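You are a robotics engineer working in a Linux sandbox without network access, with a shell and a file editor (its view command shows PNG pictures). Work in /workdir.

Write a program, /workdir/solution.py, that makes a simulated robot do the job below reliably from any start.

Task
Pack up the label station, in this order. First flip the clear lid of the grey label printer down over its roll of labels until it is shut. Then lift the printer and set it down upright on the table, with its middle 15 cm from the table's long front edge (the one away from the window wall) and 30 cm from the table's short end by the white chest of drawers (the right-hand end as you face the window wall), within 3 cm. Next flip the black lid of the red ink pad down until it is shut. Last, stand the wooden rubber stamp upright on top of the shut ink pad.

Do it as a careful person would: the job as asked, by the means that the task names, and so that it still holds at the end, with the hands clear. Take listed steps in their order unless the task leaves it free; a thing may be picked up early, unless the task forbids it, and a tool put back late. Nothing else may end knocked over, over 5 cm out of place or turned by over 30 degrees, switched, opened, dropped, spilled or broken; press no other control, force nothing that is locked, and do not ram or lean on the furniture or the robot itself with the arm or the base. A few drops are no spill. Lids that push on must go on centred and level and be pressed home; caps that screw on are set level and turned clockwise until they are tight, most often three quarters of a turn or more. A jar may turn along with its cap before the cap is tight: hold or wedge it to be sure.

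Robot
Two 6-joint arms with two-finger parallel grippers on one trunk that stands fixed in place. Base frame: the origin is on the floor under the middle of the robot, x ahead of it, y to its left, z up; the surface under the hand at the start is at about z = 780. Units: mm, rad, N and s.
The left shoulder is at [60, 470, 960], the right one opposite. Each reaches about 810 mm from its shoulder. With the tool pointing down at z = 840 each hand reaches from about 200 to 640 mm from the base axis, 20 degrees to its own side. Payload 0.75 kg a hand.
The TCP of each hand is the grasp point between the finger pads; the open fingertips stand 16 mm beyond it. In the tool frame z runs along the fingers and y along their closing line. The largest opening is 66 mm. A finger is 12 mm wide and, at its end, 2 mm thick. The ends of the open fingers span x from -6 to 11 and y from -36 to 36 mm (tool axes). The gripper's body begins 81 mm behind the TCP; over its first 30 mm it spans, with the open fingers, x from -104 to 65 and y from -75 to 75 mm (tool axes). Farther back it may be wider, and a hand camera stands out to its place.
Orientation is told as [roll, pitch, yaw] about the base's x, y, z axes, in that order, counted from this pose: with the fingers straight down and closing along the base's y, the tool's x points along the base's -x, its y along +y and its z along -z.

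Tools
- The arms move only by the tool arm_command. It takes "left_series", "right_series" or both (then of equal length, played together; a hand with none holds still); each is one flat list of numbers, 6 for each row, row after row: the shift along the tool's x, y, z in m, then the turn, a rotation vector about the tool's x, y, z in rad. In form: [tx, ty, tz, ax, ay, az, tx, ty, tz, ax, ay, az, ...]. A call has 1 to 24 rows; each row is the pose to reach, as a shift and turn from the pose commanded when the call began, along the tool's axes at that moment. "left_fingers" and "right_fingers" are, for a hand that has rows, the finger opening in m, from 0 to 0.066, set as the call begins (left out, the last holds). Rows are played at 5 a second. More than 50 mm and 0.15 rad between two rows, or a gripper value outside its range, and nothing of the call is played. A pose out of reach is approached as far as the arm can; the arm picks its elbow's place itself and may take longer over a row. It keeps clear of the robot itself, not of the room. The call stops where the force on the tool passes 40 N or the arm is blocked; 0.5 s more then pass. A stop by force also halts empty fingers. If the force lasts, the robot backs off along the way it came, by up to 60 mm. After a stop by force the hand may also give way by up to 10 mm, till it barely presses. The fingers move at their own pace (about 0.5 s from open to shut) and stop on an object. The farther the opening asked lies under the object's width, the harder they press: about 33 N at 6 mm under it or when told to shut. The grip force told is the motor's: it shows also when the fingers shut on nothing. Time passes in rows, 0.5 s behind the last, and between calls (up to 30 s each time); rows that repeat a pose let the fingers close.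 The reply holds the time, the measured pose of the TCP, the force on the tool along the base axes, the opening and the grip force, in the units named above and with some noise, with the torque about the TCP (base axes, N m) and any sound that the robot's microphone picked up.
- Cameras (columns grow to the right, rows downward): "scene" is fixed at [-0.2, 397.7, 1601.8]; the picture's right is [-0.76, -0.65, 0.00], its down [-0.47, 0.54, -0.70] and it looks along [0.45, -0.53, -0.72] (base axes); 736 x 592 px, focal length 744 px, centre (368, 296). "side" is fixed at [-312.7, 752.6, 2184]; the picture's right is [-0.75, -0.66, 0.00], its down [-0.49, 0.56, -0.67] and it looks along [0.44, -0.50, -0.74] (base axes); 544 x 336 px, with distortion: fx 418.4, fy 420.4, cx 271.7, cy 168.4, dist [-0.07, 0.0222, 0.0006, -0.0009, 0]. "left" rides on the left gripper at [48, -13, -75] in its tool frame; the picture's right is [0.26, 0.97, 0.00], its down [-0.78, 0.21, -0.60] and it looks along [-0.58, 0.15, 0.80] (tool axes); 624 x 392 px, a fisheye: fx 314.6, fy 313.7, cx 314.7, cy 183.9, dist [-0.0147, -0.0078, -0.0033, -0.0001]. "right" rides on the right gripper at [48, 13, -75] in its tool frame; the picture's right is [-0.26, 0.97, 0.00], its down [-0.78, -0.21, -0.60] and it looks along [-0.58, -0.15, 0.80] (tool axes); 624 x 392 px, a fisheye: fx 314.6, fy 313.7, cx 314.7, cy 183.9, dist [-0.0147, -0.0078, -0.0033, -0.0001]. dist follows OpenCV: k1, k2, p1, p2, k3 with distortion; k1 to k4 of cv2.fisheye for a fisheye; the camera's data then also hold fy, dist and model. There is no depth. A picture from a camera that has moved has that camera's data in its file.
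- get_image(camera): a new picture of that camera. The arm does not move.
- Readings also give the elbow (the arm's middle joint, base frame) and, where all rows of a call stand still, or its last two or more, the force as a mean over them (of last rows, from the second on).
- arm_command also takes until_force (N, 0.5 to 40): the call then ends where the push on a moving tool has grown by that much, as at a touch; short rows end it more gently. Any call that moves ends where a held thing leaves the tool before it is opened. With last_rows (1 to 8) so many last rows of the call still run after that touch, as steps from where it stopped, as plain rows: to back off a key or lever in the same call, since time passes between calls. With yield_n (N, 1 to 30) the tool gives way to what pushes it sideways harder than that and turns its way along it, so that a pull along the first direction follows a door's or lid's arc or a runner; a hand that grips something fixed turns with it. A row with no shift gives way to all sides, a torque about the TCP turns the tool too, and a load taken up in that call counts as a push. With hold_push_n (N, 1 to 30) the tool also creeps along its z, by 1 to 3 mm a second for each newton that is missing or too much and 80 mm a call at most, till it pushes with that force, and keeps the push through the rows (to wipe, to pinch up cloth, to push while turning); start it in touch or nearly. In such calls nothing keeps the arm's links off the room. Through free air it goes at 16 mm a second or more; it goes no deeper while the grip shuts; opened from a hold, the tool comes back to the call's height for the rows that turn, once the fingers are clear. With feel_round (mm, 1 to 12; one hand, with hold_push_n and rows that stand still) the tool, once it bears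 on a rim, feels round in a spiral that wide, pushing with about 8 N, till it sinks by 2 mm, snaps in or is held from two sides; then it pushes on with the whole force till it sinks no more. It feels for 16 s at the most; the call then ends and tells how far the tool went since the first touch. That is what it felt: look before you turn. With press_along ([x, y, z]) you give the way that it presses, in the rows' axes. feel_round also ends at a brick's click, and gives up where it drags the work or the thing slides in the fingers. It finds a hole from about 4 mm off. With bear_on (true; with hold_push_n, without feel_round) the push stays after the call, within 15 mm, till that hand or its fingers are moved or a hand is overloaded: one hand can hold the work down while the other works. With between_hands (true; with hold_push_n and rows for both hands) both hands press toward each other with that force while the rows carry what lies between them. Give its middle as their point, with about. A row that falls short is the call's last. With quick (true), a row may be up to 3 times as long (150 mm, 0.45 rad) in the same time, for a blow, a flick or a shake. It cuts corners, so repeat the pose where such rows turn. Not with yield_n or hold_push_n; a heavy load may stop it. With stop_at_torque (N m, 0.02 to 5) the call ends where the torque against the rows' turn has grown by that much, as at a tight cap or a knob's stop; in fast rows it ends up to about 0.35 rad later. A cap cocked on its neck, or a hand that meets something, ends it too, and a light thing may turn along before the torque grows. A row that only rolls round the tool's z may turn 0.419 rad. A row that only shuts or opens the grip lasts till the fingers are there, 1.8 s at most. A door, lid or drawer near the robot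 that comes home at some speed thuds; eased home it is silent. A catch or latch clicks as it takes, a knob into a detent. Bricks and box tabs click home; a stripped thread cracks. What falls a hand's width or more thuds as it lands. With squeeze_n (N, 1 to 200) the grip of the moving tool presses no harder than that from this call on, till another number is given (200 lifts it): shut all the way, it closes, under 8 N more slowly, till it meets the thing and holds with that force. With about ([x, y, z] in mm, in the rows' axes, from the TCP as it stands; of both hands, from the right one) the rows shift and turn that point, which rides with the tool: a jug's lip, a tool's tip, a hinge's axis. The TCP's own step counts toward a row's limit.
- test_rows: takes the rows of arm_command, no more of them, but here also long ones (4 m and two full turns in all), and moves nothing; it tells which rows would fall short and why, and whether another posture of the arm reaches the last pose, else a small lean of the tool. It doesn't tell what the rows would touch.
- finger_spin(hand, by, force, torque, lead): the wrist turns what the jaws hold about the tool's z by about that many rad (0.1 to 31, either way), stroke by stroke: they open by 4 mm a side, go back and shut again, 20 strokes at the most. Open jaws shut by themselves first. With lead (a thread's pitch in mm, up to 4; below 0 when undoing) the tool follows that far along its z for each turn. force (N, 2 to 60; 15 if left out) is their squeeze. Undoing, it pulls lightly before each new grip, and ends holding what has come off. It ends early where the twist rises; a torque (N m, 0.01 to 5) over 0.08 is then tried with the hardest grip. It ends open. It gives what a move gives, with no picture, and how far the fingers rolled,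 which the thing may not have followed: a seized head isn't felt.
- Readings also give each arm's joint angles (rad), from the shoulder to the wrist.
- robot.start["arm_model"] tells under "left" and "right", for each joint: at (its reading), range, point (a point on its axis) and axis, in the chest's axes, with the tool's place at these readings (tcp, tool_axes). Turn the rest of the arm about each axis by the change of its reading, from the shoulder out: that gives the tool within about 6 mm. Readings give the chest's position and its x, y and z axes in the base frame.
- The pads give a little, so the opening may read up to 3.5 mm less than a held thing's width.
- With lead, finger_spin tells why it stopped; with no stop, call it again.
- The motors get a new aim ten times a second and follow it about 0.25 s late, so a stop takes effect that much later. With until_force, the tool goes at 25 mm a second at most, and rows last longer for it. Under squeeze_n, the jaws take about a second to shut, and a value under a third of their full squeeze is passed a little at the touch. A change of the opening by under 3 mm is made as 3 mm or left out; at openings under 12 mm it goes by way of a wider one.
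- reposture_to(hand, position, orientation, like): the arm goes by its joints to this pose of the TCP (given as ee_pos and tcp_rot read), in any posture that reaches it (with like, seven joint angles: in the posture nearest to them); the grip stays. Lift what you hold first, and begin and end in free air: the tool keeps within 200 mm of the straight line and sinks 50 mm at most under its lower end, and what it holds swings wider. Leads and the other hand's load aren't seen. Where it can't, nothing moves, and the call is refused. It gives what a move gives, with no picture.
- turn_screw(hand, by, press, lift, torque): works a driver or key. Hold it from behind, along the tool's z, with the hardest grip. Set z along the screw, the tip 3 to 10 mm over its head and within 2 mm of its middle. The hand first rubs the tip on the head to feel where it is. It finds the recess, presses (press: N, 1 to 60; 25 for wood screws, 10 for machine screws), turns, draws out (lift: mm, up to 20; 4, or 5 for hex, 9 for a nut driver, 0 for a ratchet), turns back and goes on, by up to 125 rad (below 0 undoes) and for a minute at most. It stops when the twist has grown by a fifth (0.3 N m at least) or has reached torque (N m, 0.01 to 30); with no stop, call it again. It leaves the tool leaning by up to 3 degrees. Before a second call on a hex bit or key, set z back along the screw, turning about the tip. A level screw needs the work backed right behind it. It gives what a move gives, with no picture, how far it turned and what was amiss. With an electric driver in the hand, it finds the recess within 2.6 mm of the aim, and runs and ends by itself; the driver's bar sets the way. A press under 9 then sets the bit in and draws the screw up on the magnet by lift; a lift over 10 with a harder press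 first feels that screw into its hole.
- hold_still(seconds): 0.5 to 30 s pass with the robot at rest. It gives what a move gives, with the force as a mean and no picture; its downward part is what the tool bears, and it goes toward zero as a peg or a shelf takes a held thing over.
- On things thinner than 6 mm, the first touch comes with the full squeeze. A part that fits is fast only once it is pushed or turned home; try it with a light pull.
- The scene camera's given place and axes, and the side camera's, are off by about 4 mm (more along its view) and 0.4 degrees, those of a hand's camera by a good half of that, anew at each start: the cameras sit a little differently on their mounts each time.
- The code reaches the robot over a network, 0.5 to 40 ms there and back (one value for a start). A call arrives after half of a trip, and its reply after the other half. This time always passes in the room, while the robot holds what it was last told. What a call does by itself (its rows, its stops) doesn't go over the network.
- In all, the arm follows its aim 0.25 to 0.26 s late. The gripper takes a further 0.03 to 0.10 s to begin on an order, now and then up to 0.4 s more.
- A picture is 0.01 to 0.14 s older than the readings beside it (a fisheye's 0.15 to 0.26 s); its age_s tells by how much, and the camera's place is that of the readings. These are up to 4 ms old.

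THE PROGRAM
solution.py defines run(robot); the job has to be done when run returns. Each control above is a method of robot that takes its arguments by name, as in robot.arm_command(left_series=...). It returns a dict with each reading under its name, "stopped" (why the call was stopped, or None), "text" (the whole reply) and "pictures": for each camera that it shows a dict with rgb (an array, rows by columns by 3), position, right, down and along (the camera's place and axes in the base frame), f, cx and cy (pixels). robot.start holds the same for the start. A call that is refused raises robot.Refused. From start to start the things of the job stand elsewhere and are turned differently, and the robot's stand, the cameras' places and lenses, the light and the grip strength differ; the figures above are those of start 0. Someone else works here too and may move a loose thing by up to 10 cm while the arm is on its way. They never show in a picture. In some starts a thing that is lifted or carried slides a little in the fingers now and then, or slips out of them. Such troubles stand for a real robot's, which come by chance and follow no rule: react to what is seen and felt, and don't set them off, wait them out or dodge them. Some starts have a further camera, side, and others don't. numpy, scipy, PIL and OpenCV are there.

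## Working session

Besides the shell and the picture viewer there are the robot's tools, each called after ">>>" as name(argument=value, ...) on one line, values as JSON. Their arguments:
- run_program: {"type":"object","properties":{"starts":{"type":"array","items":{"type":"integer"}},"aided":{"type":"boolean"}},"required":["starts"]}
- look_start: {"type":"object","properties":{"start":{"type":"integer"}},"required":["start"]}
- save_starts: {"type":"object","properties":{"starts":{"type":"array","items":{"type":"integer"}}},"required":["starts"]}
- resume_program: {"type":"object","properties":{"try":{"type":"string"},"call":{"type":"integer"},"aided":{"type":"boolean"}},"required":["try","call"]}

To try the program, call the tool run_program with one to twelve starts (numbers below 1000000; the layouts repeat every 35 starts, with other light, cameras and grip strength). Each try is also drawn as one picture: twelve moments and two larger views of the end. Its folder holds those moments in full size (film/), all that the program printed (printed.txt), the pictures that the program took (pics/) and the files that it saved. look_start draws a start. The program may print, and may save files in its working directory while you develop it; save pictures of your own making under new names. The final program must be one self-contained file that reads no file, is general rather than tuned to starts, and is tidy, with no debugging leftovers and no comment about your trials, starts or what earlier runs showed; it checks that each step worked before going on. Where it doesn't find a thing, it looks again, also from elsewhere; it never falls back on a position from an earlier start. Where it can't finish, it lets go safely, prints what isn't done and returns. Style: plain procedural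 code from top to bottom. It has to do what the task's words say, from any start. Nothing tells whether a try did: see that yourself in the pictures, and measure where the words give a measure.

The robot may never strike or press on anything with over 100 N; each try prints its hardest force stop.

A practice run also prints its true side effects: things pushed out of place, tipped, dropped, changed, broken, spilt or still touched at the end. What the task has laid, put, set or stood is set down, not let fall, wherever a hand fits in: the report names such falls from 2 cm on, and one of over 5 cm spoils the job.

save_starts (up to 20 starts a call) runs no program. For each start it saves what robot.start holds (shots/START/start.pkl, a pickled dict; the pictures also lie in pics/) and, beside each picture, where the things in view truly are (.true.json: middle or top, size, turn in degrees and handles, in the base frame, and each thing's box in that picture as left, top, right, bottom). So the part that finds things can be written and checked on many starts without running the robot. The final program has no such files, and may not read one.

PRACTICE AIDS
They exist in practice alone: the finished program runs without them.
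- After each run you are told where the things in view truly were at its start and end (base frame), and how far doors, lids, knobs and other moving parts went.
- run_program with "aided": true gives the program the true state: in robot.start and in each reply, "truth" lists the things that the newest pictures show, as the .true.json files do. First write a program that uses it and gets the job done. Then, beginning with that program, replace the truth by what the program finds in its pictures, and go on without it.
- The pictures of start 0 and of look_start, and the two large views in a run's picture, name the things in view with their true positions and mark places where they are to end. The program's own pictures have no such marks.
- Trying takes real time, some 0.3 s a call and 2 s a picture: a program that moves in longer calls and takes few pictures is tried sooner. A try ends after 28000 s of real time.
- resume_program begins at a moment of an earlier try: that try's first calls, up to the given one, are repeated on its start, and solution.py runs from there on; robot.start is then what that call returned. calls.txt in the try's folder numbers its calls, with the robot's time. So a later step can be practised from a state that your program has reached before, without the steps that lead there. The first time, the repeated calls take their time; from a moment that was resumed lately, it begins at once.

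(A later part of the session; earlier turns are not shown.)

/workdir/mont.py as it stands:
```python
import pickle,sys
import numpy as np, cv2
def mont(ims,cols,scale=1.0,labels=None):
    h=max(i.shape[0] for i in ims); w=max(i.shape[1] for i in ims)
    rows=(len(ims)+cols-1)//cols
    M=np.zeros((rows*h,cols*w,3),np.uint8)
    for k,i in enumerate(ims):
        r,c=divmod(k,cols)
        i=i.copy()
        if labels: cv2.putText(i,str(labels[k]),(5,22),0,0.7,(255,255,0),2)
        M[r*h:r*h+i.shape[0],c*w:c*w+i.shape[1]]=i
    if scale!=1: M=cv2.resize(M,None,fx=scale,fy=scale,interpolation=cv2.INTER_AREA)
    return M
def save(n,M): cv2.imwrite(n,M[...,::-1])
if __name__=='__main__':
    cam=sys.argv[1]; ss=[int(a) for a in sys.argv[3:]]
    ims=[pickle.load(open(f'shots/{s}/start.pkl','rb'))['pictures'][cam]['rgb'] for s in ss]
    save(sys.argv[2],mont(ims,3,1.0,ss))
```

```bash
cd /workdir; cat > kin.py <<'E'
import numpy as np
from scipy.spatial.transform import Rotation as Rot
R0=np.diag([-1.,1,-1])
J6=[0,1,3,4,5,6]
def rv(v): return Rot.from_rotvec(v).as_matrix()
def tool_R(rpy): return Rot.from_euler('xyz',rpy).as_matrix()@R0
def tool_rpy(R): return Rot.from_matrix(R@R0).as_euler('xyz')
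def fk(m,q):
    R=np.eye(3); t=np.array([0,0,960.]); P=[];A=[]
    for i in J6:
        a=np.array(m['axis'][i]); a=a/np.linalg.norm(a); p=np.array(m['point'][i])
        P.append(R@p+t); A.append(R@a)
        Ri=rv(a*(q[i]-m['at'][i]))
        t=t+R@(p-Ri@p); R=R@Ri
    tcp=R@np.array(m['tcp'])+t; Rt=R@np.array(m['tool_axes']).T
    P=np.array(P);A=np.array(A)
    J=np.vstack([np.cross(A,tcp-P).T/1000,A.T])
    return tcp,Rt,J,P
def ik(m,p,R,q0,it=200):
    q=np.array(q0,float); lo,hi=np.array(m['range']).T
    for k in range(it):
        c,Rc,J,_=fk(m,q)
        e=np.r_[(p-c)/1000,Rot.from_matrix(R@Rc.T).as_rotvec()*0.3]
        if np.abs(e).max()<1e-5: break
        J=J.copy(); J[3:]*=0.3
        d=np.linalg.solve(J.T@J+1e-5*np.eye(6),J.T@e)
        d*=min(1,0.2/np.abs(d).max())
        q[J6]+=d; q=np.clip(q,lo,hi)
    return q,np.linalg.norm(e)*1000
E
python3 - <<'E'
import pickle
from kin import *
np.set_printoptions(precision=3,suppress=True)
s=pickle.load(open('shots/0/start.pkl','rb'))
m=s['arm_model']['right']
print(fk(m,[0.206, 0.058, 0.0, 1.915, 0.002, 1.206, 0.204])[:2], tool_R([-0.005, 0.035, 0.0]))
P=np.array(m['point']); print(np.linalg.norm(P[3]-P[1]),np.linalg.norm(P[5]-P[3]),np.linalg.norm(np.array(m['tcp'])-P[5]))
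# stiffness estimate
def tau(q,F,T): return fk(m,q)[2].T@np.r_[F,T]
q=[0.202, 0.332, 0.0, 2.107, 0.002, 0.712, 0.202]
t1=tau(q,[-0.38, 1.28, 8.7],[-0.2, 0.57, 0.01]); t2=tau([0.202, 0.33, 0.0, 2.108, 0.002, 0.707, 0.201],[-7.48, -0.51, 31.11],[-0.17, 0.99, 0.03])
J=fk(m,q)[2]; dq=np.linalg.solve(J,[0,0,-0.008,0,0,0]); print(t2-t1,dq,dq-np.array([0,-.002,.001,0,-.005,0]))
qc,_=ik(m,np.array([400,-400,950.]),R0,q); print(qc, tau([0.206, 0.058, 0.0, 1.915, 0.002, 1.206, 0.204],[14.5, 2.9, 0.2],[0.02, 0.4, -0.08]))
m=s['arm_model']['left']
print(fk(m,[0.9,1.2,0,0.035,0,0,0])[0],fk(m,[0.9,1.2,0,0.035,0,0,0])[3])
E
```

```text
(array([ 398.141, -398.924,  939.102]), array([[-0.999, -0.001, -0.036],
       [-0.   ,  1.   , -0.006],
       [ 0.036, -0.006, -0.999]])) [[-0.999 -0.    -0.035]
 [-0.     1.    -0.005]
 [ 0.035 -0.005 -0.999]]
305.8797312670456 299.9229567739022 199.7056333707189
[-0.091 -6.182 -0.81   0.017  1.868 -0.021] [-0.     0.021  0.003  0.    -0.024 -0.   ] [-0.     0.023  0.002  0.    -0.019 -0.   ]
[0.203 0.027 0.    1.915 0.    1.201 0.202] [-0.13   0.009 -4.353  0.103 -2.562  0.077]
[ 540.48  -135.475 1177.914] [[  60.     470.     912.   ]
 [  60.     470.     960.   ]
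 [ 247.216  234.122 1013.202]
 [ 364.617   86.219 1079.144]
 [ 423.325   12.258 1112.066]
 [ 484.751  -65.195 1146.588]]
```

View /workdir/runs/003_start0/film.png

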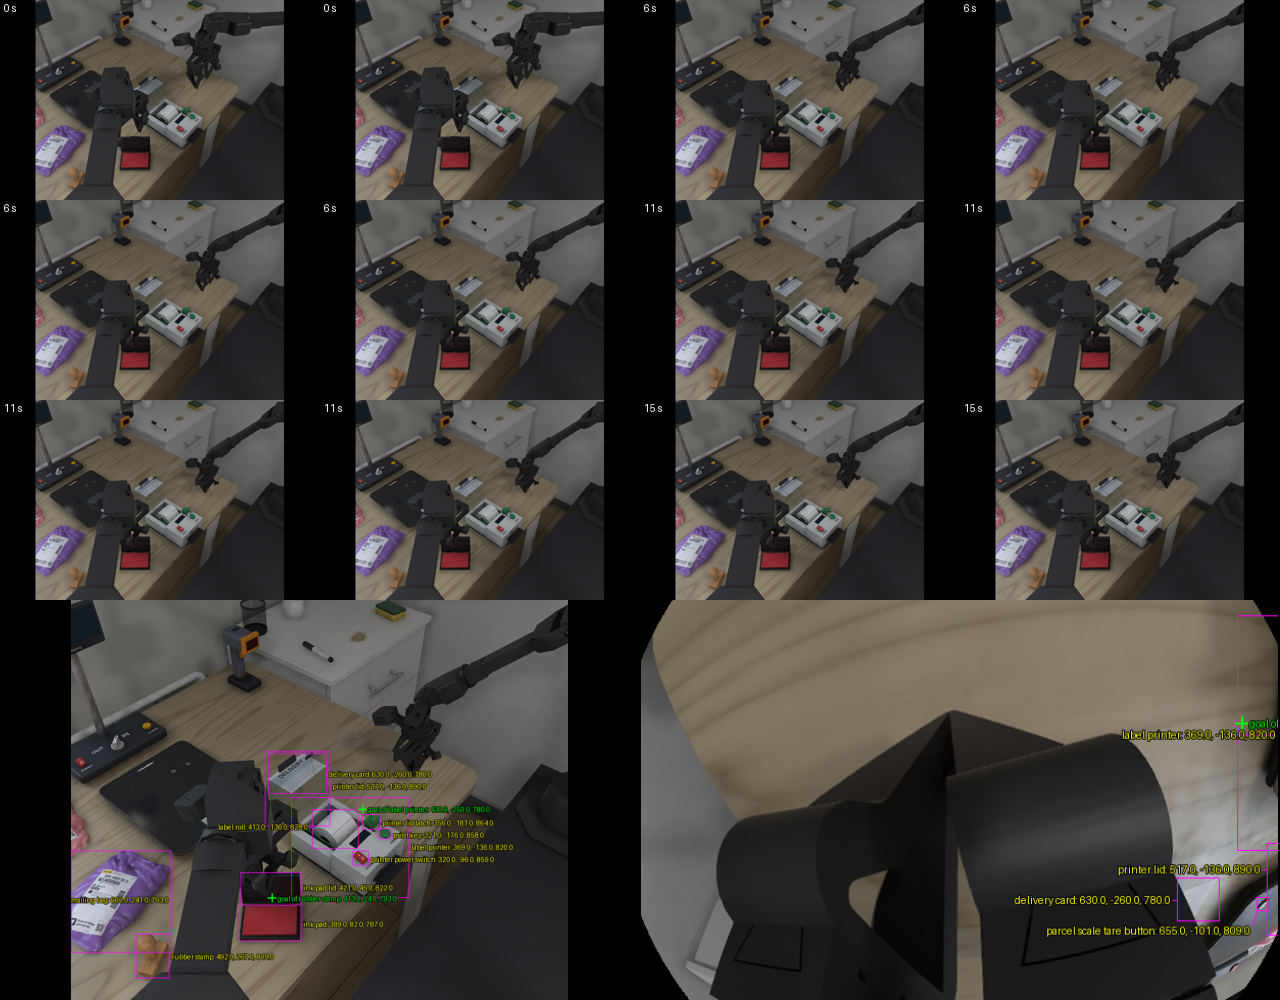

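```bash
cd /workdir; cat > dev.py <<'E'
import pickle, cv2
np.set_printoptions(precision=2,suppress=True,linewidth=160)
S={}
def aim(az,pitch,roll=0):
    a,p,r=np.radians([az,pitch,roll])
    z=np.array([np.cos(p)*np.cos(a),np.cos(p)*np.sin(a),-np.sin(p)]); y=np.array([-np.sin(a),np.cos(a),0])
    return np.c_[np.cross(y,z),y,z]@rv([0,0,r])
def begin(robot):
    S['robot']=robot; S['r']=robot.start; S['cmd']={h:meas(h) for h in('left','right')}; S['T']={}
    S['m']=robot.start.get('arm_model') or pickle.loads(MODEL)
    note(robot.start)
def note(r):
    if 'time' in r: S['r']=r
    for t in r.get('truth',{}).get('things',[]) if isinstance(r.get('truth'),dict) else r.get('truth',[]): S['T'][t['name']]=t
def meas(h): return np.array(S['r'][h+'_ee_pos']),tool_R(S['r'][h+'_tcp_rot'])
def path(a,wps,step=40,turn=0.13):
    out=[]
    for b in wps:
        w=Rot.from_matrix(b[1]@a[1].T).as_rotvec()
        n=max(1,int(np.ceil(max(np.linalg.norm(b[0]-a[0])/step,np.linalg.norm(w)/turn))))
        out+=[(a[0]+(b[0]-a[0])*k/n,rv(w*k/n)@a[1]) for k in range(1,n+1)]
        a=b
    return out
def play(rows,fingers={},**kw):
    n=max(len(v) for v in rows.values())
    rows={h:v+[v[-1]]*(n-len(v)) for h,v in rows.items()}
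    for i in range(0,n,24):
        a=dict(kw)
        for h,v in rows.items():
            p,R=S['cmd'][h]
            a[h+'_series']=[float(x) for q,Q in v[i:i+24] for x in np.r_[R.T@(q-p)/1000,Rot.from_matrix(R.T@Q).as_rotvec()]]
            if h in fingers: a[h+'_fingers']=fingers[h]/1000
        r=S['robot'].arm_command(**a); note(r)
        extra=[l for l in r['text'].split('\n') if not l.startswith(('left_','right_','time','chest','left joints','right joints','truth'))]
        if extra: print('  >>',extra)
        for h,v in rows.items():
            if r['stopped']:
                c=meas(h)
                if 'measured one' in r['text']: S['cmd'][h]=c
                else:
                    line=[S['cmd'][h]]+v[i:i+24]
                    fine=path(line[0],line[1:],0.3)
                    S['cmd'][h]=min(fine,key=lambda x:np.linalg.norm(x[0]-c[0]))
            else: S['cmd'][h]=v[i:i+24][-1]
        if r['stopped']: return r['stopped']
def go(h,wps,fingers=None,step=40,hold=0,**kw):
    rows=path(S['cmd'][h],[(np.array(p,float),R) for p,R in wps],step)
    return play({h:rows+[rows[-1]]*hold},{} if fingers is None else {h:fingers},**kw)
def go2(wl,wr,fingers={},step=40,hold=0,**kw):
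    rows={h:path(S['cmd'][h],[(np.array(p,float),R) for p,R in w],step) for h,w in(('left',wl),('right',wr))}
    rows={h:v+[v[-1]]*hold for h,v in rows.items()}
    return play(rows,fingers,**kw)
def tip(p,R): return np.array(p,float)-16*R[:,2],R
def show(h,tag=''):
    r=S['r']; p,R=meas(h); c=S['cmd'][h]
    q=np.array(r[h+'_joint angles']); F=r.get(h+'_mean force',r[h+'_ft_force'])
    print(tag,h,'t',r['time'],'tip',p+16*R[:,2],'err',p-c[0],np.degrees(Rot.from_matrix(R@c[1].T).as_rotvec()),'F',np.array(F),'w',r[h+'_grip_width'])
def jshow(h):
    r=S['r']; c=S['cmd'][h]; q=np.array(r[h+'_joint angles']); F=r.get(h+'_mean force',r[h+'_ft_force'])
    qc,e=ik(S['m'][h],c[0],c[1],q); t=fk(S['m'][h],q)[2].T@np.r_[F,r[h+'_wrist_torque']]
    print('    J',h,'q',q[J6],'dq',1000*(q-qc)[J6],'tau',t,'ikerr %.1f'%e)
def snap(*cams):
    for c in cams:
        r=S['robot'].get_image(camera=c); note(r)
    return r
def tr(*names):
    for n in names:
        t=S['T'].get(n,{}); print('   truth',n,{k:t[k] for k in('centre','yaw','tilt','now','foot_top_z') if k in t})
E
cat > mk.sh <<'E'
#!/bin/bash
python3 - "$@" <<'P'
import pickle,sys
m=pickle.load(open('/workdir/shots/0/start.pkl','rb'))['arm_model']
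s=open('/workdir/kin.py').read()+'\nMODEL=%r\n'%pickle.dumps(m)+open('/workdir/dev.py').read()
for f in sys.argv[1:]: s+='\n'+open(f).read()
open('/workdir/solution.py','w').write(s)
P
E
chmod +x mk.sh
cat > e1.py <<'E'
def run(robot):
    begin(robot); print(type(robot.start['truth']))
    pv=np.array(S['T']['printer lid']['pivot'])
    go('left',[([330,330,1060],aim(-30,90))],fingers=0)
    R=aim(68,42)
    go('right',[tip(pv+[60,-130,170],R),tip(pv+[90,-100,80],R),tip(pv+[90,-35,75],R)],fingers=0,hold=2); show('right'); jshow('right')
    snap('scene'); tr('printer lid')
    for a in (100,85,70,55,40,25,10):
        t=np.radians(a); u=np.array([-np.cos(t),0,np.sin(t)]); n=np.array([np.sin(t),0,np.cos(t)])
        go('right',[tip(pv+u*88+n*40+[0,-35,0],R)],step=12,hold=2); show('right',a)
        snap('scene'); tr('printer lid')
    go('right',[tip(pv+[-90,-15,60],aim(50,55))],step=12,hold=2)
    go('right',[tip(pv+[-90,-15,20],aim(50,55))],step=4,until_force=10); show('right')
    snap('scene'); tr('printer lid','printer lid latch')
    for k in range(3):
        p,R=S['cmd']['right']; go('right',[(p+[0,0,-4],R)],hold=2); show('right'); jshow('right'); snap('scene'); tr('printer lid','printer lid latch')
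    go('right',[tip(pv+[-90,-100,120],aim(50,55))]); snap('scene'); tr('printer lid','label printer')
E
./mk.sh e1.py
```

```text
(no output)
```

>>> run_program(starts=[23], aided=true)

```text
start 23: the program ran to its end; ended at 25 s after 28 calls; force stops 0; side effects: none; picture: runs/004_start23/film.png
truly, at the start (base frame, mm): printer lid middle [580.0, -172.0, 890.0], turned to 105.0 degrees (shut 0.0, open 105.0); label printer middle [432.0, -172.0, 820.0], turned -90.0 degrees; sorting table top [706.0, 208.0, 780.0], turned -90.0 degrees; ink pad lid middle [485.0, 78.0, 822.0], turned to 100.3 degrees (shut 0.0, open 178.0); rubber stamp middle [460.0, 239.0, 819.0], turned 94.0 degrees; ink pad middle [440.0, 59.0, 787.0], turned -67.0 degrees; print key middle [384.0, -212.0, 858.0], slid to -0.0 (shut 0.0, open 3.0); printer lid latch middle [419.0, -217.0, 864.0], slid to -0.0 (shut 0.0, open 6.0); printer power switch middle [383.0, -132.0, 859.0], turned to -12.0 degrees (shut -12.0, open 12.0); label roll middle [476.0, -172.0, 828.0], turned 0.0 degrees; parcel scale tare button middle [655.0, -151.0, 809.0], slid to -0.0 (shut 0.0, open 2.0); delivery card middle [630.0, -310.0, 780.0], turned -90.0 degrees; mailing bag middle [665.0, 191.0, 793.0], turned -164.0 degrees
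truly, at the end (base frame, mm): printer lid middle [487.0, -172.0, 868.0], turned to -0.0 degrees (shut 0.0, open 105.0); label printer middle [432.0, -172.0, 820.0], turned -90.0 degrees; sorting table top [706.0, 208.0, 780.0], turned -90.0 degrees; ink pad lid middle [485.0, 78.0, 822.0], turned to 100.3 degrees (shut 0.0, open 178.0); rubber stamp middle [460.0, 239.0, 819.0], turned 94.0 degrees; ink pad middle [440.0, 59.0, 787.0], turned -67.0 degrees; printer lid latch middle [419.0, -217.0, 864.0], slid to -0.0 (shut 0.0, open 6.0); print key middle [384.0, -212.0, 858.0], slid to -0.0 (shut 0.0, open 3.0); label roll middle [476.0, -172.0, 828.0], turned 0.0 degrees; printer power switch middle [383.0, -132.0, 859.0], turned to -12.0 degrees (shut -12.0, open 12.0); delivery card middle [630.0, -310.0, 780.0], turned -90.0 degrees; parcel scale tare button middle [655.0, -151.0, 809.0], slid to -0.0 (shut 0.0, open 2.0); parcel scale middle [770.0, -70.0, 794.0], turned -90.0 degrees
truly, parts that move: printer lid turns from 0 (shut) to 105 (open) degrees: 105 at the start, -0 to 105 on the way, -0 at the end; ink pad lid turns from 0 (shut) to 178 (open) degrees: 100.3 at the start, 100.3 to 100.3 on the way, 100.3 at the end; print key slides from 0 (shut) to 3 (open) mm: -0 at the start, -0 to -0 on the way, -0 at the end; printer lid latch slides from 0 (shut) to 6 (open) mm: -0 at the start, -0 to 3.6 on the way, -0 at the end; printer power switch turns from -12 (shut) to 12 (open) degrees: -12 at the start, -12 to -12 on the way, -12 at the end; parcel scale tare button slides from 0 (shut) to 2 (open) mm: -0 at the start, -0 to -0 on the way, -0 at the end; clear key slides from 0 (shut) to 3 (open) mm: -0 at the start, -0 to -0 on the way, -0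 at the end; booking dial turns from -45 (shut) to 45 (open) degrees: 45 at the start, 45 to 45 on the way, 45 at the end
[19.53  4.   -3.17] w 0.0
   truth printer lid {'centre': [524.0, -172.0, 901.0], 'now': 48.3}
40 right t 13.3 tip [ 500.92 -207.81  919.26] err [  0.85  -0.78 -10.81] [-0.16  1.36 -0.11] F [17.98  3.54 -2.93] w 0.0
   truth printer lid {'centre': [512.0, -172.0, 896.0], 'now': 36.5}
25 right t 14.9 tip [ 479.52 -206.59  907.88] err [ 0.6   0.42 -8.45] [-0.07  1.28 -0.04] F [17.07  3.57 -3.88] w 0.0
   truth printer lid {'centre': [500.0, -172.0, 886.0], 'now': 21.5}
10 right t 16.4 tip [ 462.13 -206.5   889.38] err [ 0.07  0.52 -8.18] [-0.1   1.21 -0.01] F [16.32  3.57 -5.16] w 0.0
   truth printer lid {'centre': [490.0, -172.0, 873.0], 'now': 5.8}
  >> ["stopped in row 9 (right hand): the force on the tool changed by as much as was asked; the commanded pose now lies on the row's line, as far along as the tool got"]
 right t 20.3 tip [ 454.75 -185.56  882.22] err [ 2.6   1.33 -0.05] [ 0.41 -0.77  0.19] F [ 2.5  1.1 -3.6] w 0.0
   truth printer lid {'centre': [488.0, -172.0, 869.0], 'now': 1.6}
   truth printer lid latch {'centre': [416.0, -217.0, 864.0], 'now': 3.6}
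 right t 21.4 tip [ 455.1  -184.68  882.89] err [2.9  2.13 4.55] [ 0.72 -1.03  0.24] F [4.77 2.79 2.98] w 0.0
    J right q [ 0.54  0.23  1.99  0.56  0.37 -0.81] dq [ -1.31  -3.07  -3.88  27.92  -9.18 -32.38] tau [ 0.02 -1.39 -2.55  0.11 -0.64 -0.1 ] ikerr 0.0
   truth printer lid {'centre': [488.0, -172.0, 869.0], 'now': 1.6}
   truth printer lid latch {'centre': [416.0, -217.0, 864.0], 'now': 3.6}
 right t 22.6 tip [ 456.42 -184.23  883.38] err [4.1  2.53 8.95] [ 0.97 -1.53  0.19] F [3.96 1.36 5.69] w 0.0
    J right q [ 0.54  0.23  1.99  0.57  0.36 -0.82] dq [ -1.31 -11.34  -6.04  26.61 -10.5  -31.87] tau [-0.37 -2.57 -2.99  0.2  -0.7  -0.01] ikerr 0.0
   truth printer lid {'centre': [488.0, -172.0, 869.0], 'now': 1.6}
   truth printer lid latch {'centre': [416.0, -217.0, 864.0], 'now': 3.6}
 right t 23.7 tip [ 456.96 -183.58  881.82] err [ 4.6   3.13 11.35] [ 1.19 -1.71  0.19] F [2.64 0.67 7.47] w 0.0
    J right q [ 0.54  0.23  2.    0.59  0.35 -0.84] dq [ -1.31 -15.75  -8.03  29.34  -8.96 -31.42] tau [-0.22 -3.38 -3.15  0.2  -0.62 -0.05] ikerr 0.0
   truth printer lid {'centre': [487.0, -172.0, 869.0], 'now': 1.4}
   truth printer lid latch {'centre': [416.0, -217.0, 864.0], 'now': 3.6}
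  >> ['heard: click']
   truth printer lid {'centre': [487.0, -172.0, 868.0], 'now': -0.0}
   truth label printer {'centre': [432.0, -172.0, 820.0], 'yaw': -90.0, 'tilt': 0, 'foot_top_z': [780.0, 859.0]}
```

```bash
cd /workdir; head -16 runs/004_start23/printed.txt | cut -c1-200; cat > pm.py <<'E'
import sys,glob,cv2,numpy as np
from mont import *
# pm.py run pattern out cols scale [x0 y0 x1 y1] [idx]
d=glob.glob(f'runs/{int(sys.argv[1]):03d}_*')[0]
fs=sorted(glob.glob(f'{d}/{sys.argv[2]}'))
cols=int(sys.argv[3]); sc=float(sys.argv[4])
box=[int(a) for a in sys.argv[5].split(',')] if len(sys.argv)>5 and sys.argv[5]!='-' else None
if len(sys.argv)>6: fs=[fs[int(i)] for i in sys.argv[6].split(',')]
ims=[cv2.imread(f)[...,::-1] for f in fs]
if box: ims=[i[box[1]:box[3],box[0]:box[2]] for i in ims]
ims=[cv2.resize((255*(i/255.)**0.75).astype(np.uint8),None,fx=sc,fy=sc,interpolation=cv2.INTER_AREA if sc<1 else cv2.INTER_CUBIC) for i in ims]
save('v/a.png',mont(ims,cols,1,[f.split('/')[-1][:-4] for f in fs]))
E
python3 pm.py 4 'pics/*scene.png' 3 0.7 0,60,560,592 1,2,4,6,9,13
```

```text
<class 'list'>
 right t 5.7 tip [ 629.75 -207.72  919.91] err [-2.15 -0.78  1.89] [0.22 0.36 0.19] F [-22.06  -5.63   0.46] w 0.0
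    J right q [ 0.22  0.69  1.19  0.88  0.93 -1.4 ] dq [-1.8  -7.52  7.69  3.78  7.48 -1.48] tau [ 2.69  0.64  5.16 -0.76  4.37  0.02] ikerr 0.0
   truth printer lid {'centre': [580.0, -172.0, 890.0], 'now': 105.0}
100 right t 7.2 tip [ 600.22 -210.79  912.12] err [  3.68  -3.78 -10.52] [ 0.14  1.32 -0.59] F [22.9   2.83  0.01] w 0.0
   truth printer lid {'centre': [568.0, -172.0, 898.0], 'now': 91.1}
85 right t 8.8 tip [ 575.14 -209.25  917.49] err [  1.28  -2.18 -16.46] [-0.37  1.75 -0.1 ] F [22.45  3.48 -3.04] w 0.0
   truth printer lid {'centre': [551.0, -172.0, 903.0], 'now': 74.3}
70 right t 10.3 tip [ 550.75 -208.53  924.32] err [  1.56  -1.48 -14.88] [-0.28  1.67 -0.03] F [20.84  4.01 -2.91] w 0.0
   truth printer lid {'centre': [537.0, -172.0, 903.0], 'now': 60.8}
55 right t 11.8 tip [ 525.16 -207.31  925.74] err [  1.16  -0.28 -12.13] [-0.2   1.55  0.  ] F [19.53  4.   -3.17] w 0.0
   truth printer lid {'centre': [524.0, -172.0, 901.0], 'now': 48.3}
40 right t 13.3 tip [ 500.92 -207.81  919.26] err [  0.85  -0.78 -10.81] [-0.16  1.36 -0.11] F [17.98  3.54 -2.93] w 0.0
   truth printer lid {'centre': [512.0, -172.0, 896.0], 'now': 36.5}
25 right t 14.9 tip [ 479.52 -206.59  907.88] err [ 0.6   0.42 -8.45] [-0.07  1.28 -0.04] F [17.07  3.57 -3.88] w 0.0
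   truth printer lid {'centre': [500.0, -172.0, 886.0], 'now': 21.5}
```

View /workdir/v/a.png

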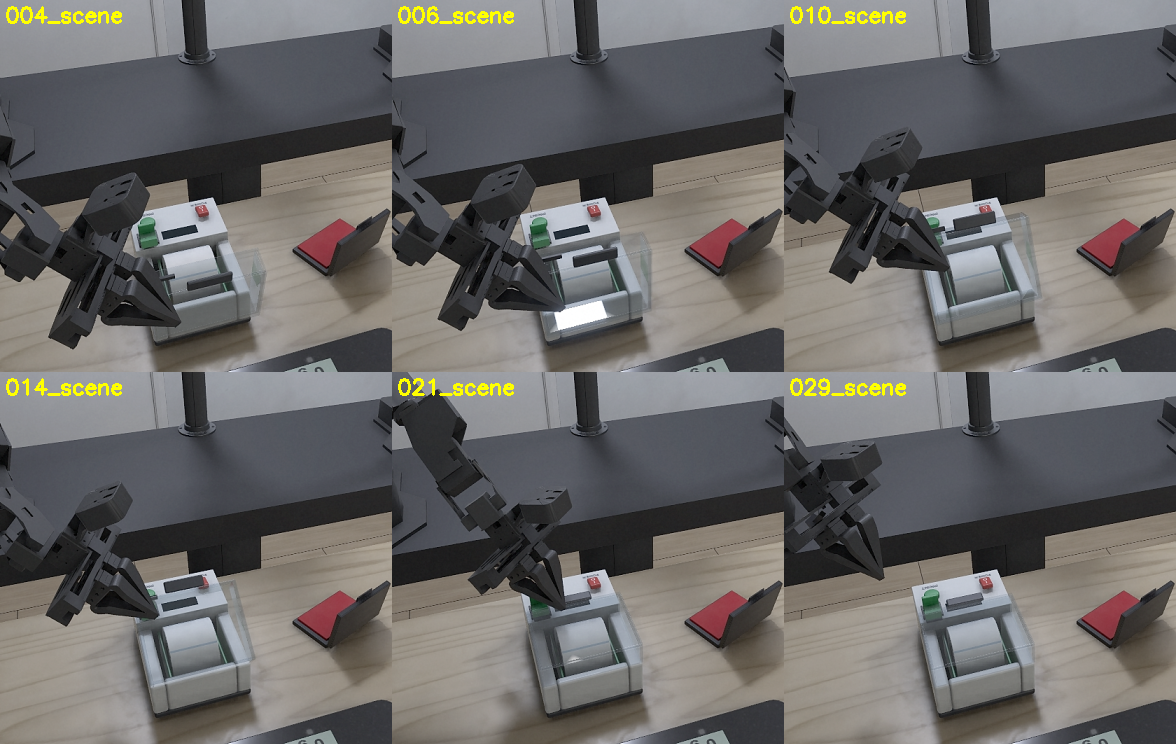

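```bash
cd /workdir; cat > e2.py <<'E'
def run(robot):
    begin(robot); snap('scene')
    c=np.array(S['T']['label printer']['centre'])+[12,0,0]; c[2]=835
    RL=aim(-62,35); RR=aim(90,30)
    go2([tip(c+[-20,110,150],RL),tip(c+[0,85,0],RL)],[tip(c+[0,-120,110],RR),tip(c+[0,-85,0],RR)],fingers={'left':0,'right':60},hold=3)
    for h in('left','right'): show(h); jshow(h)
    snap('scene')
    go2([tip(c+[0,65,0],RL)],[tip(c+[0,-65,0],RR)],step=5,hold=3)
    for h in('left','right'): show(h); jshow(h)
    snap('scene'); tr('label printer')
    for d in (5,10,20,30):
        go2([tip(c+[0,65-d,0],RL)],[tip(c+[0,-65+d,0],RR)],step=3,hold=3)
        for h in('left','right'): show(h,d); jshow(h)
    snap('scene'); tr('label printer')
    for z in (15,30,45):
        go2([tip(c+[0,65-d,z],RL)],[tip(c+[0,-65+d,z],RR)],step=4,hold=3)
        for h in('left','right'): show(h,z); jshow(h)
        snap('scene'); tr('label printer')
E
./mk.sh e2.py
```

```text
(no output)
```

>>> resume_program(try="004_start23", call=28, aided=true)

```text
start 23: the program ran to its end; ended at 45 s after 16 calls; force stops 1, the hardest at 40 N; side effects: label printer is still touched; printer lid is still touched; picture: runs/005_start23/film.png
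truly, at the start (base frame, mm): printer lid middle [580.0, -172.0, 890.0], turned to 105.0 degrees (shut 0.0, open 105.0); label printer middle [432.0, -172.0, 820.0], turned -90.0 degrees; sorting table top [706.0, 208.0, 780.0], turned -90.0 degrees; ink pad lid middle [485.0, 78.0, 822.0], turned to 100.3 degrees (shut 0.0, open 178.0); rubber stamp middle [460.0, 239.0, 819.0], turned 94.0 degrees; ink pad middle [440.0, 59.0, 787.0], turned -67.0 degrees; print key middle [384.0, -212.0, 858.0], slid to -0.0 (shut 0.0, open 3.0); printer lid latch middle [419.0, -217.0, 864.0], slid to -0.0 (shut 0.0, open 6.0); printer power switch middle [383.0, -132.0, 859.0], turned to -12.0 degrees (shut -12.0, open 12.0); label roll middle [476.0, -172.0, 828.0], turned 0.0 degrees; parcel scale tare button middle [655.0, -151.0, 809.0], slid to -0.0 (shut 0.0, open 2.0); delivery card middle [630.0, -310.0, 780.0], turned -90.0 degrees; mailing bag middle [665.0, 191.0, 793.0], turned -164.0 degrees
truly, at the end (base frame, mm): printer lid middle [483.0, -165.0, 875.0], turned to -0.0 degrees (shut 0.0, open 105.0); label printer middle [428.0, -169.0, 827.0], turned -93.0 degrees; sorting table top [706.0, 208.0, 780.0], turned -90.0 degrees; ink pad lid middle [485.0, 78.0, 822.0], turned to 100.3 degrees (shut 0.0, open 178.0); rubber stamp middle [460.0, 239.0, 819.0], turned 94.0 degrees; ink pad middle [440.0, 59.0, 787.0], turned -67.0 degrees; printer lid latch middle [414.0, -206.0, 878.0], slid to -0.0 (shut 0.0, open 6.0); label roll middle [472.0, -169.0, 836.0], turned -44.0 degrees; printer power switch middle [382.0, -121.0, 861.0], turned to -12.0 degrees (shut -12.0, open 12.0); print key middle [379.0, -200.0, 872.0], slid to -0.0 (shut 0.0, open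 3.0); parcel scale tare button middle [655.0, -151.0, 809.0], slid to -0.0 (shut 0.0, open 2.0); delivery card middle [630.0, -310.0, 780.0], turned -90.0 degrees; parcel scale middle [770.0, -70.0, 794.0], turned -90.0 degrees; mailing bag middle [665.0, 191.0, 793.0], turned -164.0 degrees
truly, parts that move: printer lid turns from 0 (shut) to 105 (open) degrees: 105 at the start, -0 to 105 on the way, -0 at the end; ink pad lid turns from 0 (shut) to 178 (open) degrees: 100.3 at the start, 100.3 to 100.3 on the way, 100.3 at the end; print key slides from 0 (shut) to 3 (open) mm: -0 at the start, -0 to -0 on the way, -0 at the end; printer lid latch slides from 0 (shut) to 6 (open) mm: -0 at the start, -0 to 3.6 on the way, -0 at the end; printer power switch turns from -12 (shut) to 12 (open) degrees: -12 at the start, -12 to -12 on the way, -12 at the end; parcel scale tare button slides from 0 (shut) to 2 (open) mm: -0 at the start, -0 to -0 on the way, -0 at the end; clear key slides from 0 (shut) to 3 (open) mm: -0 at the start, -0 to -0 on the way, -0 at the end; booking dial turns from -45 (shut) to 45 (open) degrees: 45 at the start, 45 to 45 on the way, 45 at the end
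09  0.02] ikerr 0.0
30 right t 37.5 tip [ 458.47 -235.56  846.84] err [0. 0. 0.] [0. 0. 0.] F [-15.72 -29.67   8.43] w 60.6
    J right q [ 0.13  0.53  1.93  1.34  1.05 -2.37] dq [-0.08  0.09 -0.13  0.32  0.53  0.76] tau [-8.38 -1.48  4.67 -2.58  0.96  0.1 ] ikerr 0.0
   truth label printer {'centre': [431.0, -174.0, 820.0], 'yaw': -92.0, 'tilt': 0, 'foot_top_z': [780.0, 859.0]}
  >> ['stops so far: 1, the hardest at 40 N']
15 left t 41.4 tip [ 472.84 -104.86  817.37] err [ 28.55  31.33 -31.88] [2.99 1.57 2.84] F [-1.75 20.33 -4.9 ] w 0.0
    J left q [ 0.92  0.92  1.14  0.45  0.2  -0.51] dq [-60.04  30.9   19.9   -1.12  10.25 -10.73] tau [-7.5   5.65  6.6  -0.77  1.61 -0.1 ] ikerr 0.0
15 right t 41.4 tip [ 458.61 -234.18  846.61] err [ 13.8  -27.04  -3.2 ] [-0.82 -0.59 -3.03] F [  4.96 -28.42   1.17] w 60.3
    J right q [ 0.13  0.53  1.93  1.34  1.05 -2.36] dq [-64.81   1.97   0.99 -14.45  -6.93 -11.42] tau [-12.06  -0.33  -0.37  -0.84  -2.19   0.14] ikerr 0.0
   truth label printer {'centre': [431.0, -172.0, 820.0], 'yaw': -92.0, 'tilt': 0, 'foot_top_z': [780.0, 859.0]}
  >> ['stops so far: 1, the hardest at 40 N']
30 left t 43.4 tip [ 471.74 -103.31  817.74] err [ 27.55  32.73 -46.28] [3.8  2.23 2.89] F [  6.18  13.38 -12.51] w 0.0
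    J left q [ 0.92  0.92  1.14  0.4   0.22 -0.46] dq [-60.04  51.36  22.29   8.19   3.95 -18.27] tau [-9.24  9.5   7.   -0.68  1.39  0.15] ikerr 0.0
30 right t 43.4 tip [ 456.82 -230.8   851.47] err [ 12.1  -23.64 -13.3 ] [-0.94  1.   -3.57] F [  7.58 -19.04  -9.87] w 60.1
    J right q [ 0.14  0.51  1.93  1.33  1.05 -2.31] dq [-55.81  25.84   1.89  -1.18 -15.66  -3.77] tau [-9.81  3.63  0.54 -0.92 -4.19  0.2 ] ikerr 0.0
   truth label printer {'centre': [430.0, -170.0, 822.0], 'yaw': -92.0, 'tilt': 3, 'foot_top_z': [780.0, 865.0]}
  >> ['stops so far: 1, the hardest at 40 N']
45 left t 45.3 tip [ 468.16 -102.75  816.56] err [ 24.15  33.13 -62.18] [4.92 2.93 2.63] F [ 10.73   6.84 -19.44] w 0.0
    J left q [ 0.93  0.92  1.13  0.35  0.25 -0.41] dq [-57.04  73.2   24.78   6.3    2.66 -18.67] tau [-9.06 13.14  7.68 -0.84  1.48  0.08] ikerr 0.0
45 right t 45.3 tip [ 454.5  -225.86  867.82] err [  9.9  -18.74 -12.  ] [-0.72  0.99 -3.06] F [  2.74 -13.88  -8.39] w 60.3
    J right q [ 0.15  0.47  1.93  1.31  1.06 -2.26] dq [-43.81  22.39   5.29   0.15 -14.48  -4.98] tau [-7.04  3.25  1.51 -1.05 -3.31  0.21] ikerr 0.0
   truth label printer {'centre': [428.0, -169.0, 827.0], 'yaw': -93.0, 'tilt': 8, 'foot_top_z': [779.0, 876.0]}
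```

```bash
cd /workdir; head -28 runs/005_start23/printed.txt | cut -c1-220;  python3 pm.py 5 'pics/*scene.png' 2 1 0,100,600,560 2,3,4,7
```

```text
 left t 29.0 tip [441.91 -85.37 834.08] err [-2.05  1.63 -0.88] [ 0.23 -0.07 -0.28] F [-7.99 10.05  9.98] w 0.0
    J left q [ 0.93  0.78  1.4   1.49  0.13 -1.59] dq [  2.36  -5.5   11.47  14.81  -0.63 -20.18] tau [ 0.88 -5.03 -0.31 -0.03  0.81 -0.04] ikerr 0.0
 right t 29.0 tip [ 452.58 -257.65  855.17] err [ 8.3  -0.74 20.  ] [ 0.69 -2.16  0.07] F [ 3.77 -1.45  5.35] w 60.3
    J right q [ 0.06  0.51  1.94  1.28  1.13 -2.41] dq [ -5.01 -38.01 -18.76  -7.43  16.11  16.  ] tau [-1.02 -2.39 -2.18  0.88  0.39 -0.02] ikerr 0.0
 left t 30.9 tip [ 445.1  -103.6   832.96] err [ 1.05  3.33 -1.98] [ 0.43 -0.22  0.05] F [-9.79 11.08 10.5 ] w 0.0
    J left q [ 0.95  0.83  1.3   1.06  0.12 -1.14] dq [-3.84 -3.    9.99 -4.3  -1.83 -4.09] tau [ 1.27 -5.33 -0.26  0.1   0.62  0.06] ikerr 0.0
 right t 30.9 tip [ 449.79 -237.46  852.94] err [ 5.6  -0.54 17.8 ] [ 0.57 -1.92  0.3 ] F [-6.91 -2.27  5.07] w 60.3
    J right q [ 0.12  0.52  1.94  1.32  1.1  -2.4 ] dq [ -4.64 -35.71 -12.74  -9.87  14.56  10.42] tau [ 1.01 -1.3   1.36 -0.6   1.86 -0.09] ikerr 0.0
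   truth label printer {'centre': [432.0, -172.0, 820.0], 'yaw': -90.0, 'tilt': 0, 'foot_top_z': [780.0, 859.0]}
5 left t 32.5 tip [ 452.05 -103.55  829.78] err [ 7.85  8.23 -5.08] [ 0.82 -0.2   0.8 ] F [-11.71  15.22  11.31] w 0.0
    J left q [ 0.94  0.85  1.27  0.94  0.12 -1.02] dq [-14.42   3.11   8.14 -12.95  -4.87   1.79] tau [ 0.46 -5.5   0.43  0.07  0.4   0.08] ikerr 0.0
5 right t 32.5 tip [ 450.37 -235.48  851.81] err [ 6.1  -3.54 16.7 ] [ 0.45 -1.98  0.03] F [-8.03 -5.51  5.26] w 60.3
    J right q [ 0.12  0.52  1.94  1.32  1.09 -2.4 ] dq [-12.46 -35.96 -10.04 -11.46  12.63   6.77] tau [ 0.09 -1.26  1.78 -1.    1.83 -0.16] ikerr 0.0
10 left t 34.0 tip [ 456.81 -103.49  827.54] err [12.55 13.23 -7.28] [ 0.95 -0.09  1.21] F [-13.05  18.93  11.73] w 0.0
    J left q [ 0.94  0.86  1.25  0.85  0.13 -0.93] dq [-25.91   1.88  13.99  -6.91  -4.57  -3.93] tau [-0.32 -5.35  1.22 -0.02  0.49  0.04] ikerr 0.0
10 right t 34.0 tip [ 452.28 -235.62  850.75] err [ 7.9  -8.64 15.7 ] [ 0.17 -2.14 -0.33] F [ -9.15 -10.25   5.63] w 60.3
    J right q [ 0.12  0.52  1.94  1.32  1.08 -2.4 ] dq [-23.23 -35.33  -9.07 -17.93   9.68   3.01] tau [-1.47 -1.23  2.29 -1.42  1.71 -0.17] ikerr 0.0
20 left t 35.9 tip [ 465.61 -105.03  823.93] err [ 21.25  21.53 -10.78] [1.39 0.19 1.96] F [-15.5   25.66  11.44] w 0.0
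    J left q [ 0.93  0.89  1.2   0.66  0.14 -0.74] dq [-42.63   4.27  21.99  -7.96  -2.7   -6.97] tau [-1.82 -4.23  3.09 -0.1   1.02  0.08] ikerr 0.0
20 right t 35.9 tip [ 456.2  -236.74  848.06] err [ 11.6  -19.64  13.2 ] [-0.63 -2.51 -1.03] F [-13.95 -21.75   5.4 ] w 60.3
    J right q [ 0.12  0.52  1.94  1.33  1.06 -2.4 ] dq [-48.63 -34.46  -3.3  -31.49   4.73  -2.83] tau [-4.84 -0.46  4.42 -2.85  1.5  -0.26] ikerr 0.0
  >> ['stops so far: 1, the hardest at 40 N', 'stopped in row 6 (left hand): the force on the tool passed its limit at 40 N (the readings are from after the stop); the commanded pose is now the measured one']
30 left t 37.5 tip [ 475.46 -105.71  818.87] err [0. 0. 0.] [0. 0. 0.] F [-17.6   33.63  10.44] w 0.0
    J left q [ 0.92  0.93  1.15  0.52  0.17 -0.58] dq [-0.97  0.77 -1.87  7.6   1.71 -7.07] tau [-3.89 -2.4   5.45 -0.32  2.09  0.02] ikerr 0.0
30 right t 37.5 tip [ 458.47 -235.56  846.84] err [0. 0. 0.] [0. 0. 0.] F [-15.72 -29.67   8.43] w 60.6
    J right q [ 0.13  0.53  1.93  1.34  1.05 -2.37] dq [-0.08  0.09 -0.13  0.32  0.53  0.76] tau [-8.38 -1.48  4.67 -2.58  0.96  0.1 ] ikerr 0.0
   truth label printer {'centre': [431.0, -174.0, 820.0], 'yaw': -92.0, 'tilt': 0, 'foot_top_z': [780.0, 859.0]}
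  >> ['stops so far: 1, the hardest at 40 N']
```

View /workdir/v/a.png

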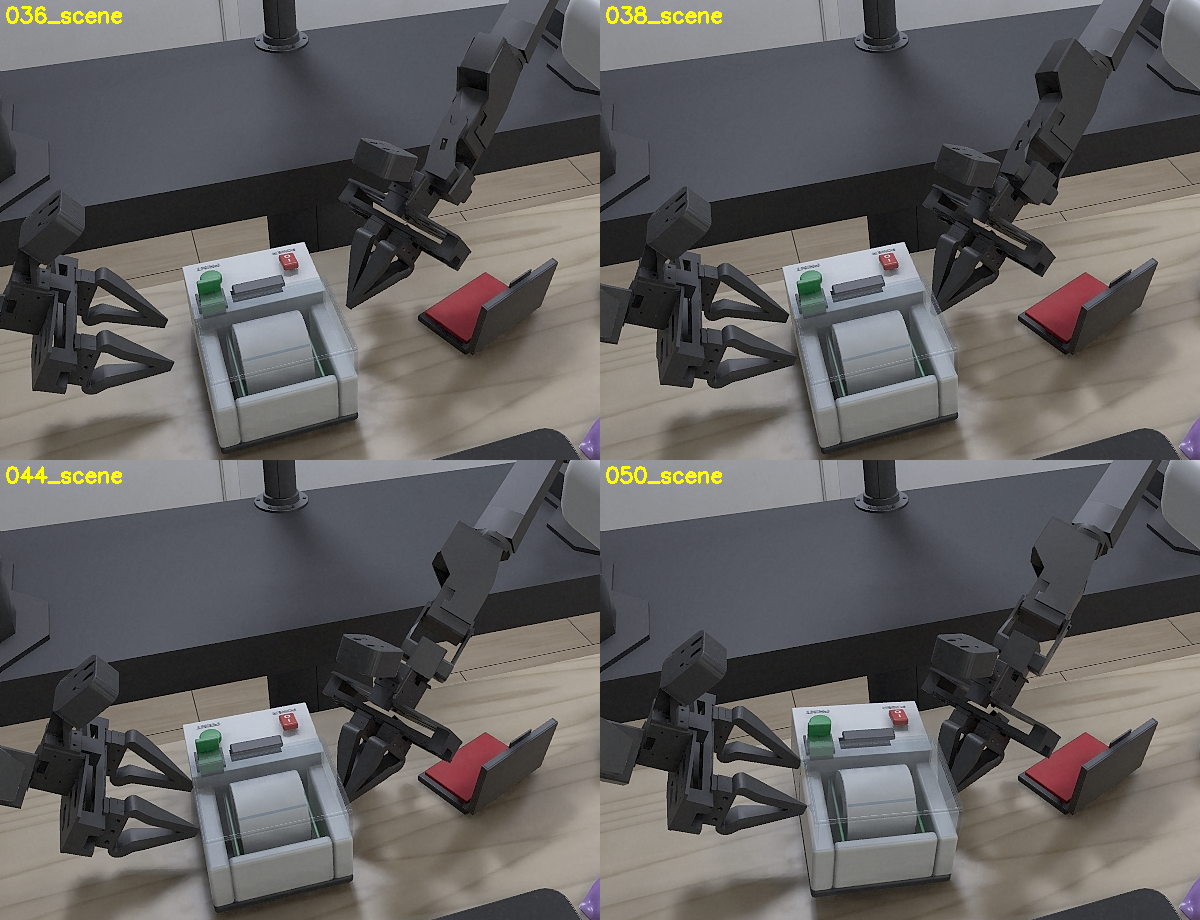

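```bash
cd /workdir; cat >> dev.py <<'E'
LOG=[]
def repo(h,p,R,like=None):
    kw={} if like is None else {'like':[float(x) for x in like]}
    r=S['robot'].reposture_to(hand=h,position=[float(x) for x in p],orientation=[float(x) for x in tool_rpy(R)],**kw); note(r)
    S['cmd'][h]=(np.array(p,float),R)
def log(h,tag):
    r=S['r']; LOG.append(dict(h=h,tag=tag,cmd=S['cmd'][h],q=np.array(r[h+'_joint angles']),F=np.array(r.get(h+'_mean force',r[h+'_ft_force'])),T=np.array(r[h+'_wrist_torque']),m=meas(h),t=r['time']))
def dump(): pickle.dump((LOG,S['m']),open('log.pkl','wb'))
E
cat > e3.py <<'E'
def run(robot):
    begin(robot)
    repo('right',[330,-500,1060],aim(0,90))
    for h,p,R in [('left',[330,330,1000],aim(0,90)),('left',[430,-90,1020],aim(-57,35)),('left',[430,-200,1020],aim(-60,20)),('left',[330,330,1060],aim(0,90)),('right',[400,-400,900],aim(0,90)),('right',[440,-330,900],aim(90,30))]:
        p=np.array(p,float)
        if h=='left' and p[1]<0: go(h,[(p,R)]); 
        elif R[2,2]>-0.9: go(h,[(p,R)])
        else: repo(h,p,R)
        for d in ([0,0,30],[0,0,-30],[25,0,0],[-25,0,0],[0,25,0],[0,-25,0]):
            go(h,[(p+d,R)],step=30); go(h,[(p,R)],step=10,hold=4); log(h,str(d))
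        robot.hold_still(seconds=3); note(robot.hold_still(seconds=1)); log(h,'wait')
        if h=='left' and p[1]<-100: go(h,[([330,330,1060],aim(0,90))])
    h='right'; R=aim(0,90); go(h,[([400,-400,900],R)],fingers=0); repo(h,[400,-400,880],R)
    for z in (800,792,788,784):
        go(h,[([400,-400,z],R)],step=8,hold=4); log(h,'press%d'%z)
    for y in (5,10,20,30,40,20,0,-20,-40):
        go(h,[([400-0.2*y,-400+y,784],R)],step=5,hold=3); log(h,'drag%d'%y)
    go(h,[([400,-400,900],R)])
    dump(); print('\n'*40)
E
./mk.sh e3.py
```

```text
(no output)
```

>>> run_program(starts=[23])

```text
start 23: the program ran to its end; ended at 169 s after 108 calls; force stops 9, the hardest at 44 N; side effects: none; picture: runs/006_start23/film.png
truly, at the start (base frame, mm): printer lid middle [580.0, -172.0, 890.0], turned to 105.0 degrees (shut 0.0, open 105.0); label printer middle [432.0, -172.0, 820.0], turned -90.0 degrees; sorting table top [706.0, 208.0, 780.0], turned -90.0 degrees; ink pad lid middle [485.0, 78.0, 822.0], turned to 100.3 degrees (shut 0.0, open 178.0); rubber stamp middle [460.0, 239.0, 819.0], turned 94.0 degrees; ink pad middle [440.0, 59.0, 787.0], turned -67.0 degrees; print key middle [384.0, -212.0, 858.0], slid to -0.0 (shut 0.0, open 3.0); printer lid latch middle [419.0, -217.0, 864.0], slid to -0.0 (shut 0.0, open 6.0); printer power switch middle [383.0, -132.0, 859.0], turned to -12.0 degrees (shut -12.0, open 12.0); label roll middle [476.0, -172.0, 828.0], turned 0.0 degrees; parcel scale tare button middle [655.0, -151.0, 809.0], slid to -0.0 (shut 0.0, open 2.0); delivery card middle [630.0, -310.0, 780.0], turned -90.0 degrees; mailing bag middle [665.0, 191.0, 793.0], turned -164.0 degrees
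truly, at the end (base frame, mm): printer lid middle [580.0, -172.0, 890.0], turned to 105.0 degrees (shut 0.0, open 105.0); label printer middle [432.0, -172.0, 820.0], turned -90.0 degrees; sorting table top [706.0, 208.0, 780.0], turned -90.0 degrees; ink pad lid middle [485.0, 78.0, 822.0], turned to 100.3 degrees (shut 0.0, open 178.0); rubber stamp middle [460.0, 239.0, 819.0], turned 94.0 degrees; ink pad middle [440.0, 59.0, 787.0], turned -67.0 degrees; printer lid latch middle [419.0, -217.0, 864.0], slid to -0.0 (shut 0.0, open 6.0); print key middle [384.0, -212.0, 858.0], slid to -0.0 (shut 0.0, open 3.0); label roll middle [476.0, -172.0, 828.0], turned 0.0 degrees; printer power switch middle [383.0, -132.0, 859.0], turned to -12.0 degrees (shut -12.0, open 12.0); delivery card middle [630.0, -310.0, 780.0], turned -90.0 degrees; parcel scale tare button middle [655.0, -151.0, 809.0], slid to -0.0 (shut 0.0, open 2.0); mailing bag middle [665.0, 191.0, 793.0], turned -164.0 degrees
truly, parts that move: printer lid turns from 0 (shut) to 105 (open) degrees: 105 at the start, 105 to 105 on the way, 105 at the end; ink pad lid turns from 0 (shut) to 178 (open) degrees: 100.3 at the start, 100.3 to 100.3 on the way, 100.3 at the end; print key slides from 0 (shut) to 3 (open) mm: -0 at the start, -0 to -0 on the way, -0 at the end; printer lid latch slides from 0 (shut) to 6 (open) mm: -0 at the start, -0 to -0 on the way, -0 at the end; printer power switch turns from -12 (shut) to 12 (open) degrees: -12 at the start, -12 to -12 on the way, -12 at the end; parcel scale tare button slides from 0 (shut) to 2 (open) mm: -0 at the start, -0 to -0 on the way, -0 at the end
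 40 N']
  >> ['stops so far: 5, the hardest at 40 N']
  >> ['stops so far: 5, the hardest at 40 N']
  >> ['stops so far: 5, the hardest at 40 N']
  >> ['stops so far: 5, the hardest at 40 N']
  >> ['stops so far: 5, the hardest at 40 N']
  >> ['stops so far: 5, the hardest at 40 N']
  >> ['stops so far: 5, the hardest at 40 N']
  >> ['stops so far: 5, the hardest at 40 N']
  >> ['stops so far: 5, the hardest at 40 N']
  >> ['stops so far: 5, the hardest at 40 N']
  >> ['stops so far: 5, the hardest at 40 N']
  >> ['stops so far: 5, the hardest at 40 N']
  >> ['stops so far: 5, the hardest at 40 N']
  >> ['stops so far: 5, the hardest at 40 N']
  >> ['stops so far: 5, the hardest at 40 N']
  >> ['stops so far: 5, the hardest at 40 N']
  >> ['stops so far: 5, the hardest at 40 N']
  >> ['stops so far: 5, the hardest at 40 N']
  >> ['stops so far: 5, the hardest at 40 N']
  >> ['stops so far: 5, the hardest at 40 N']
  >> ['stops so far: 5, the hardest at 40 N']
  >> ['stops so far: 5, the hardest at 40 N']
  >> ['stops so far: 5, the hardest at 40 N']
  >> ['stops so far: 5, the hardest at 40 N']
  >> ['stops so far: 5, the hardest at 40 N']
  >> ['stops so far: 5, the hardest at 40 N']
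  >> ['stops so far: 5, the hardest at 40 N']
  >> ['stops so far: 5, the hardest at 40 N']
  >> ['stops so far: 6, the hardest at 43 N', 'stopped in row 3 (right hand): the force on the tool passed its limit at 43 N (the readings are from after the stop); the commanded pose is now the measured one']
  >> ['stops so far: 6, the hardest at 43 N']
  >> ['stops so far: 6, the hardest at 43 N']
  >> ['stops so far: 6, the hardest at 43 N']
  >> ['stops so far: 7, the hardest at 44 N', 'stopped in row 4 (right hand): the force on the tool passed its limit at 44 N (the readings are from after the stop); the commanded pose is now the measured one']
  >> ['stops so far: 8, the hardest at 44 N', 'stopped in row 10 (right hand): the force on the tool passed its limit at 40 N (the readings are from after the stop); the commanded pose is now the measured one']
  >> ['stops so far: 8, the hardest at 44 N']
  >> ['stops so far: 8, the hardest at 44 N']
  >> ['stops so far: 9, the hardest at 44 N', 'stopped in row 5 (right hand): the force on the tool passed its limit at 40 N (the readings are from after the stop); the commanded pose is now the measured one']
  >> ['stops so far: 9, the hardest at 44 N']
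  >> ['stops so far: 9, the hardest at 44 N']
```

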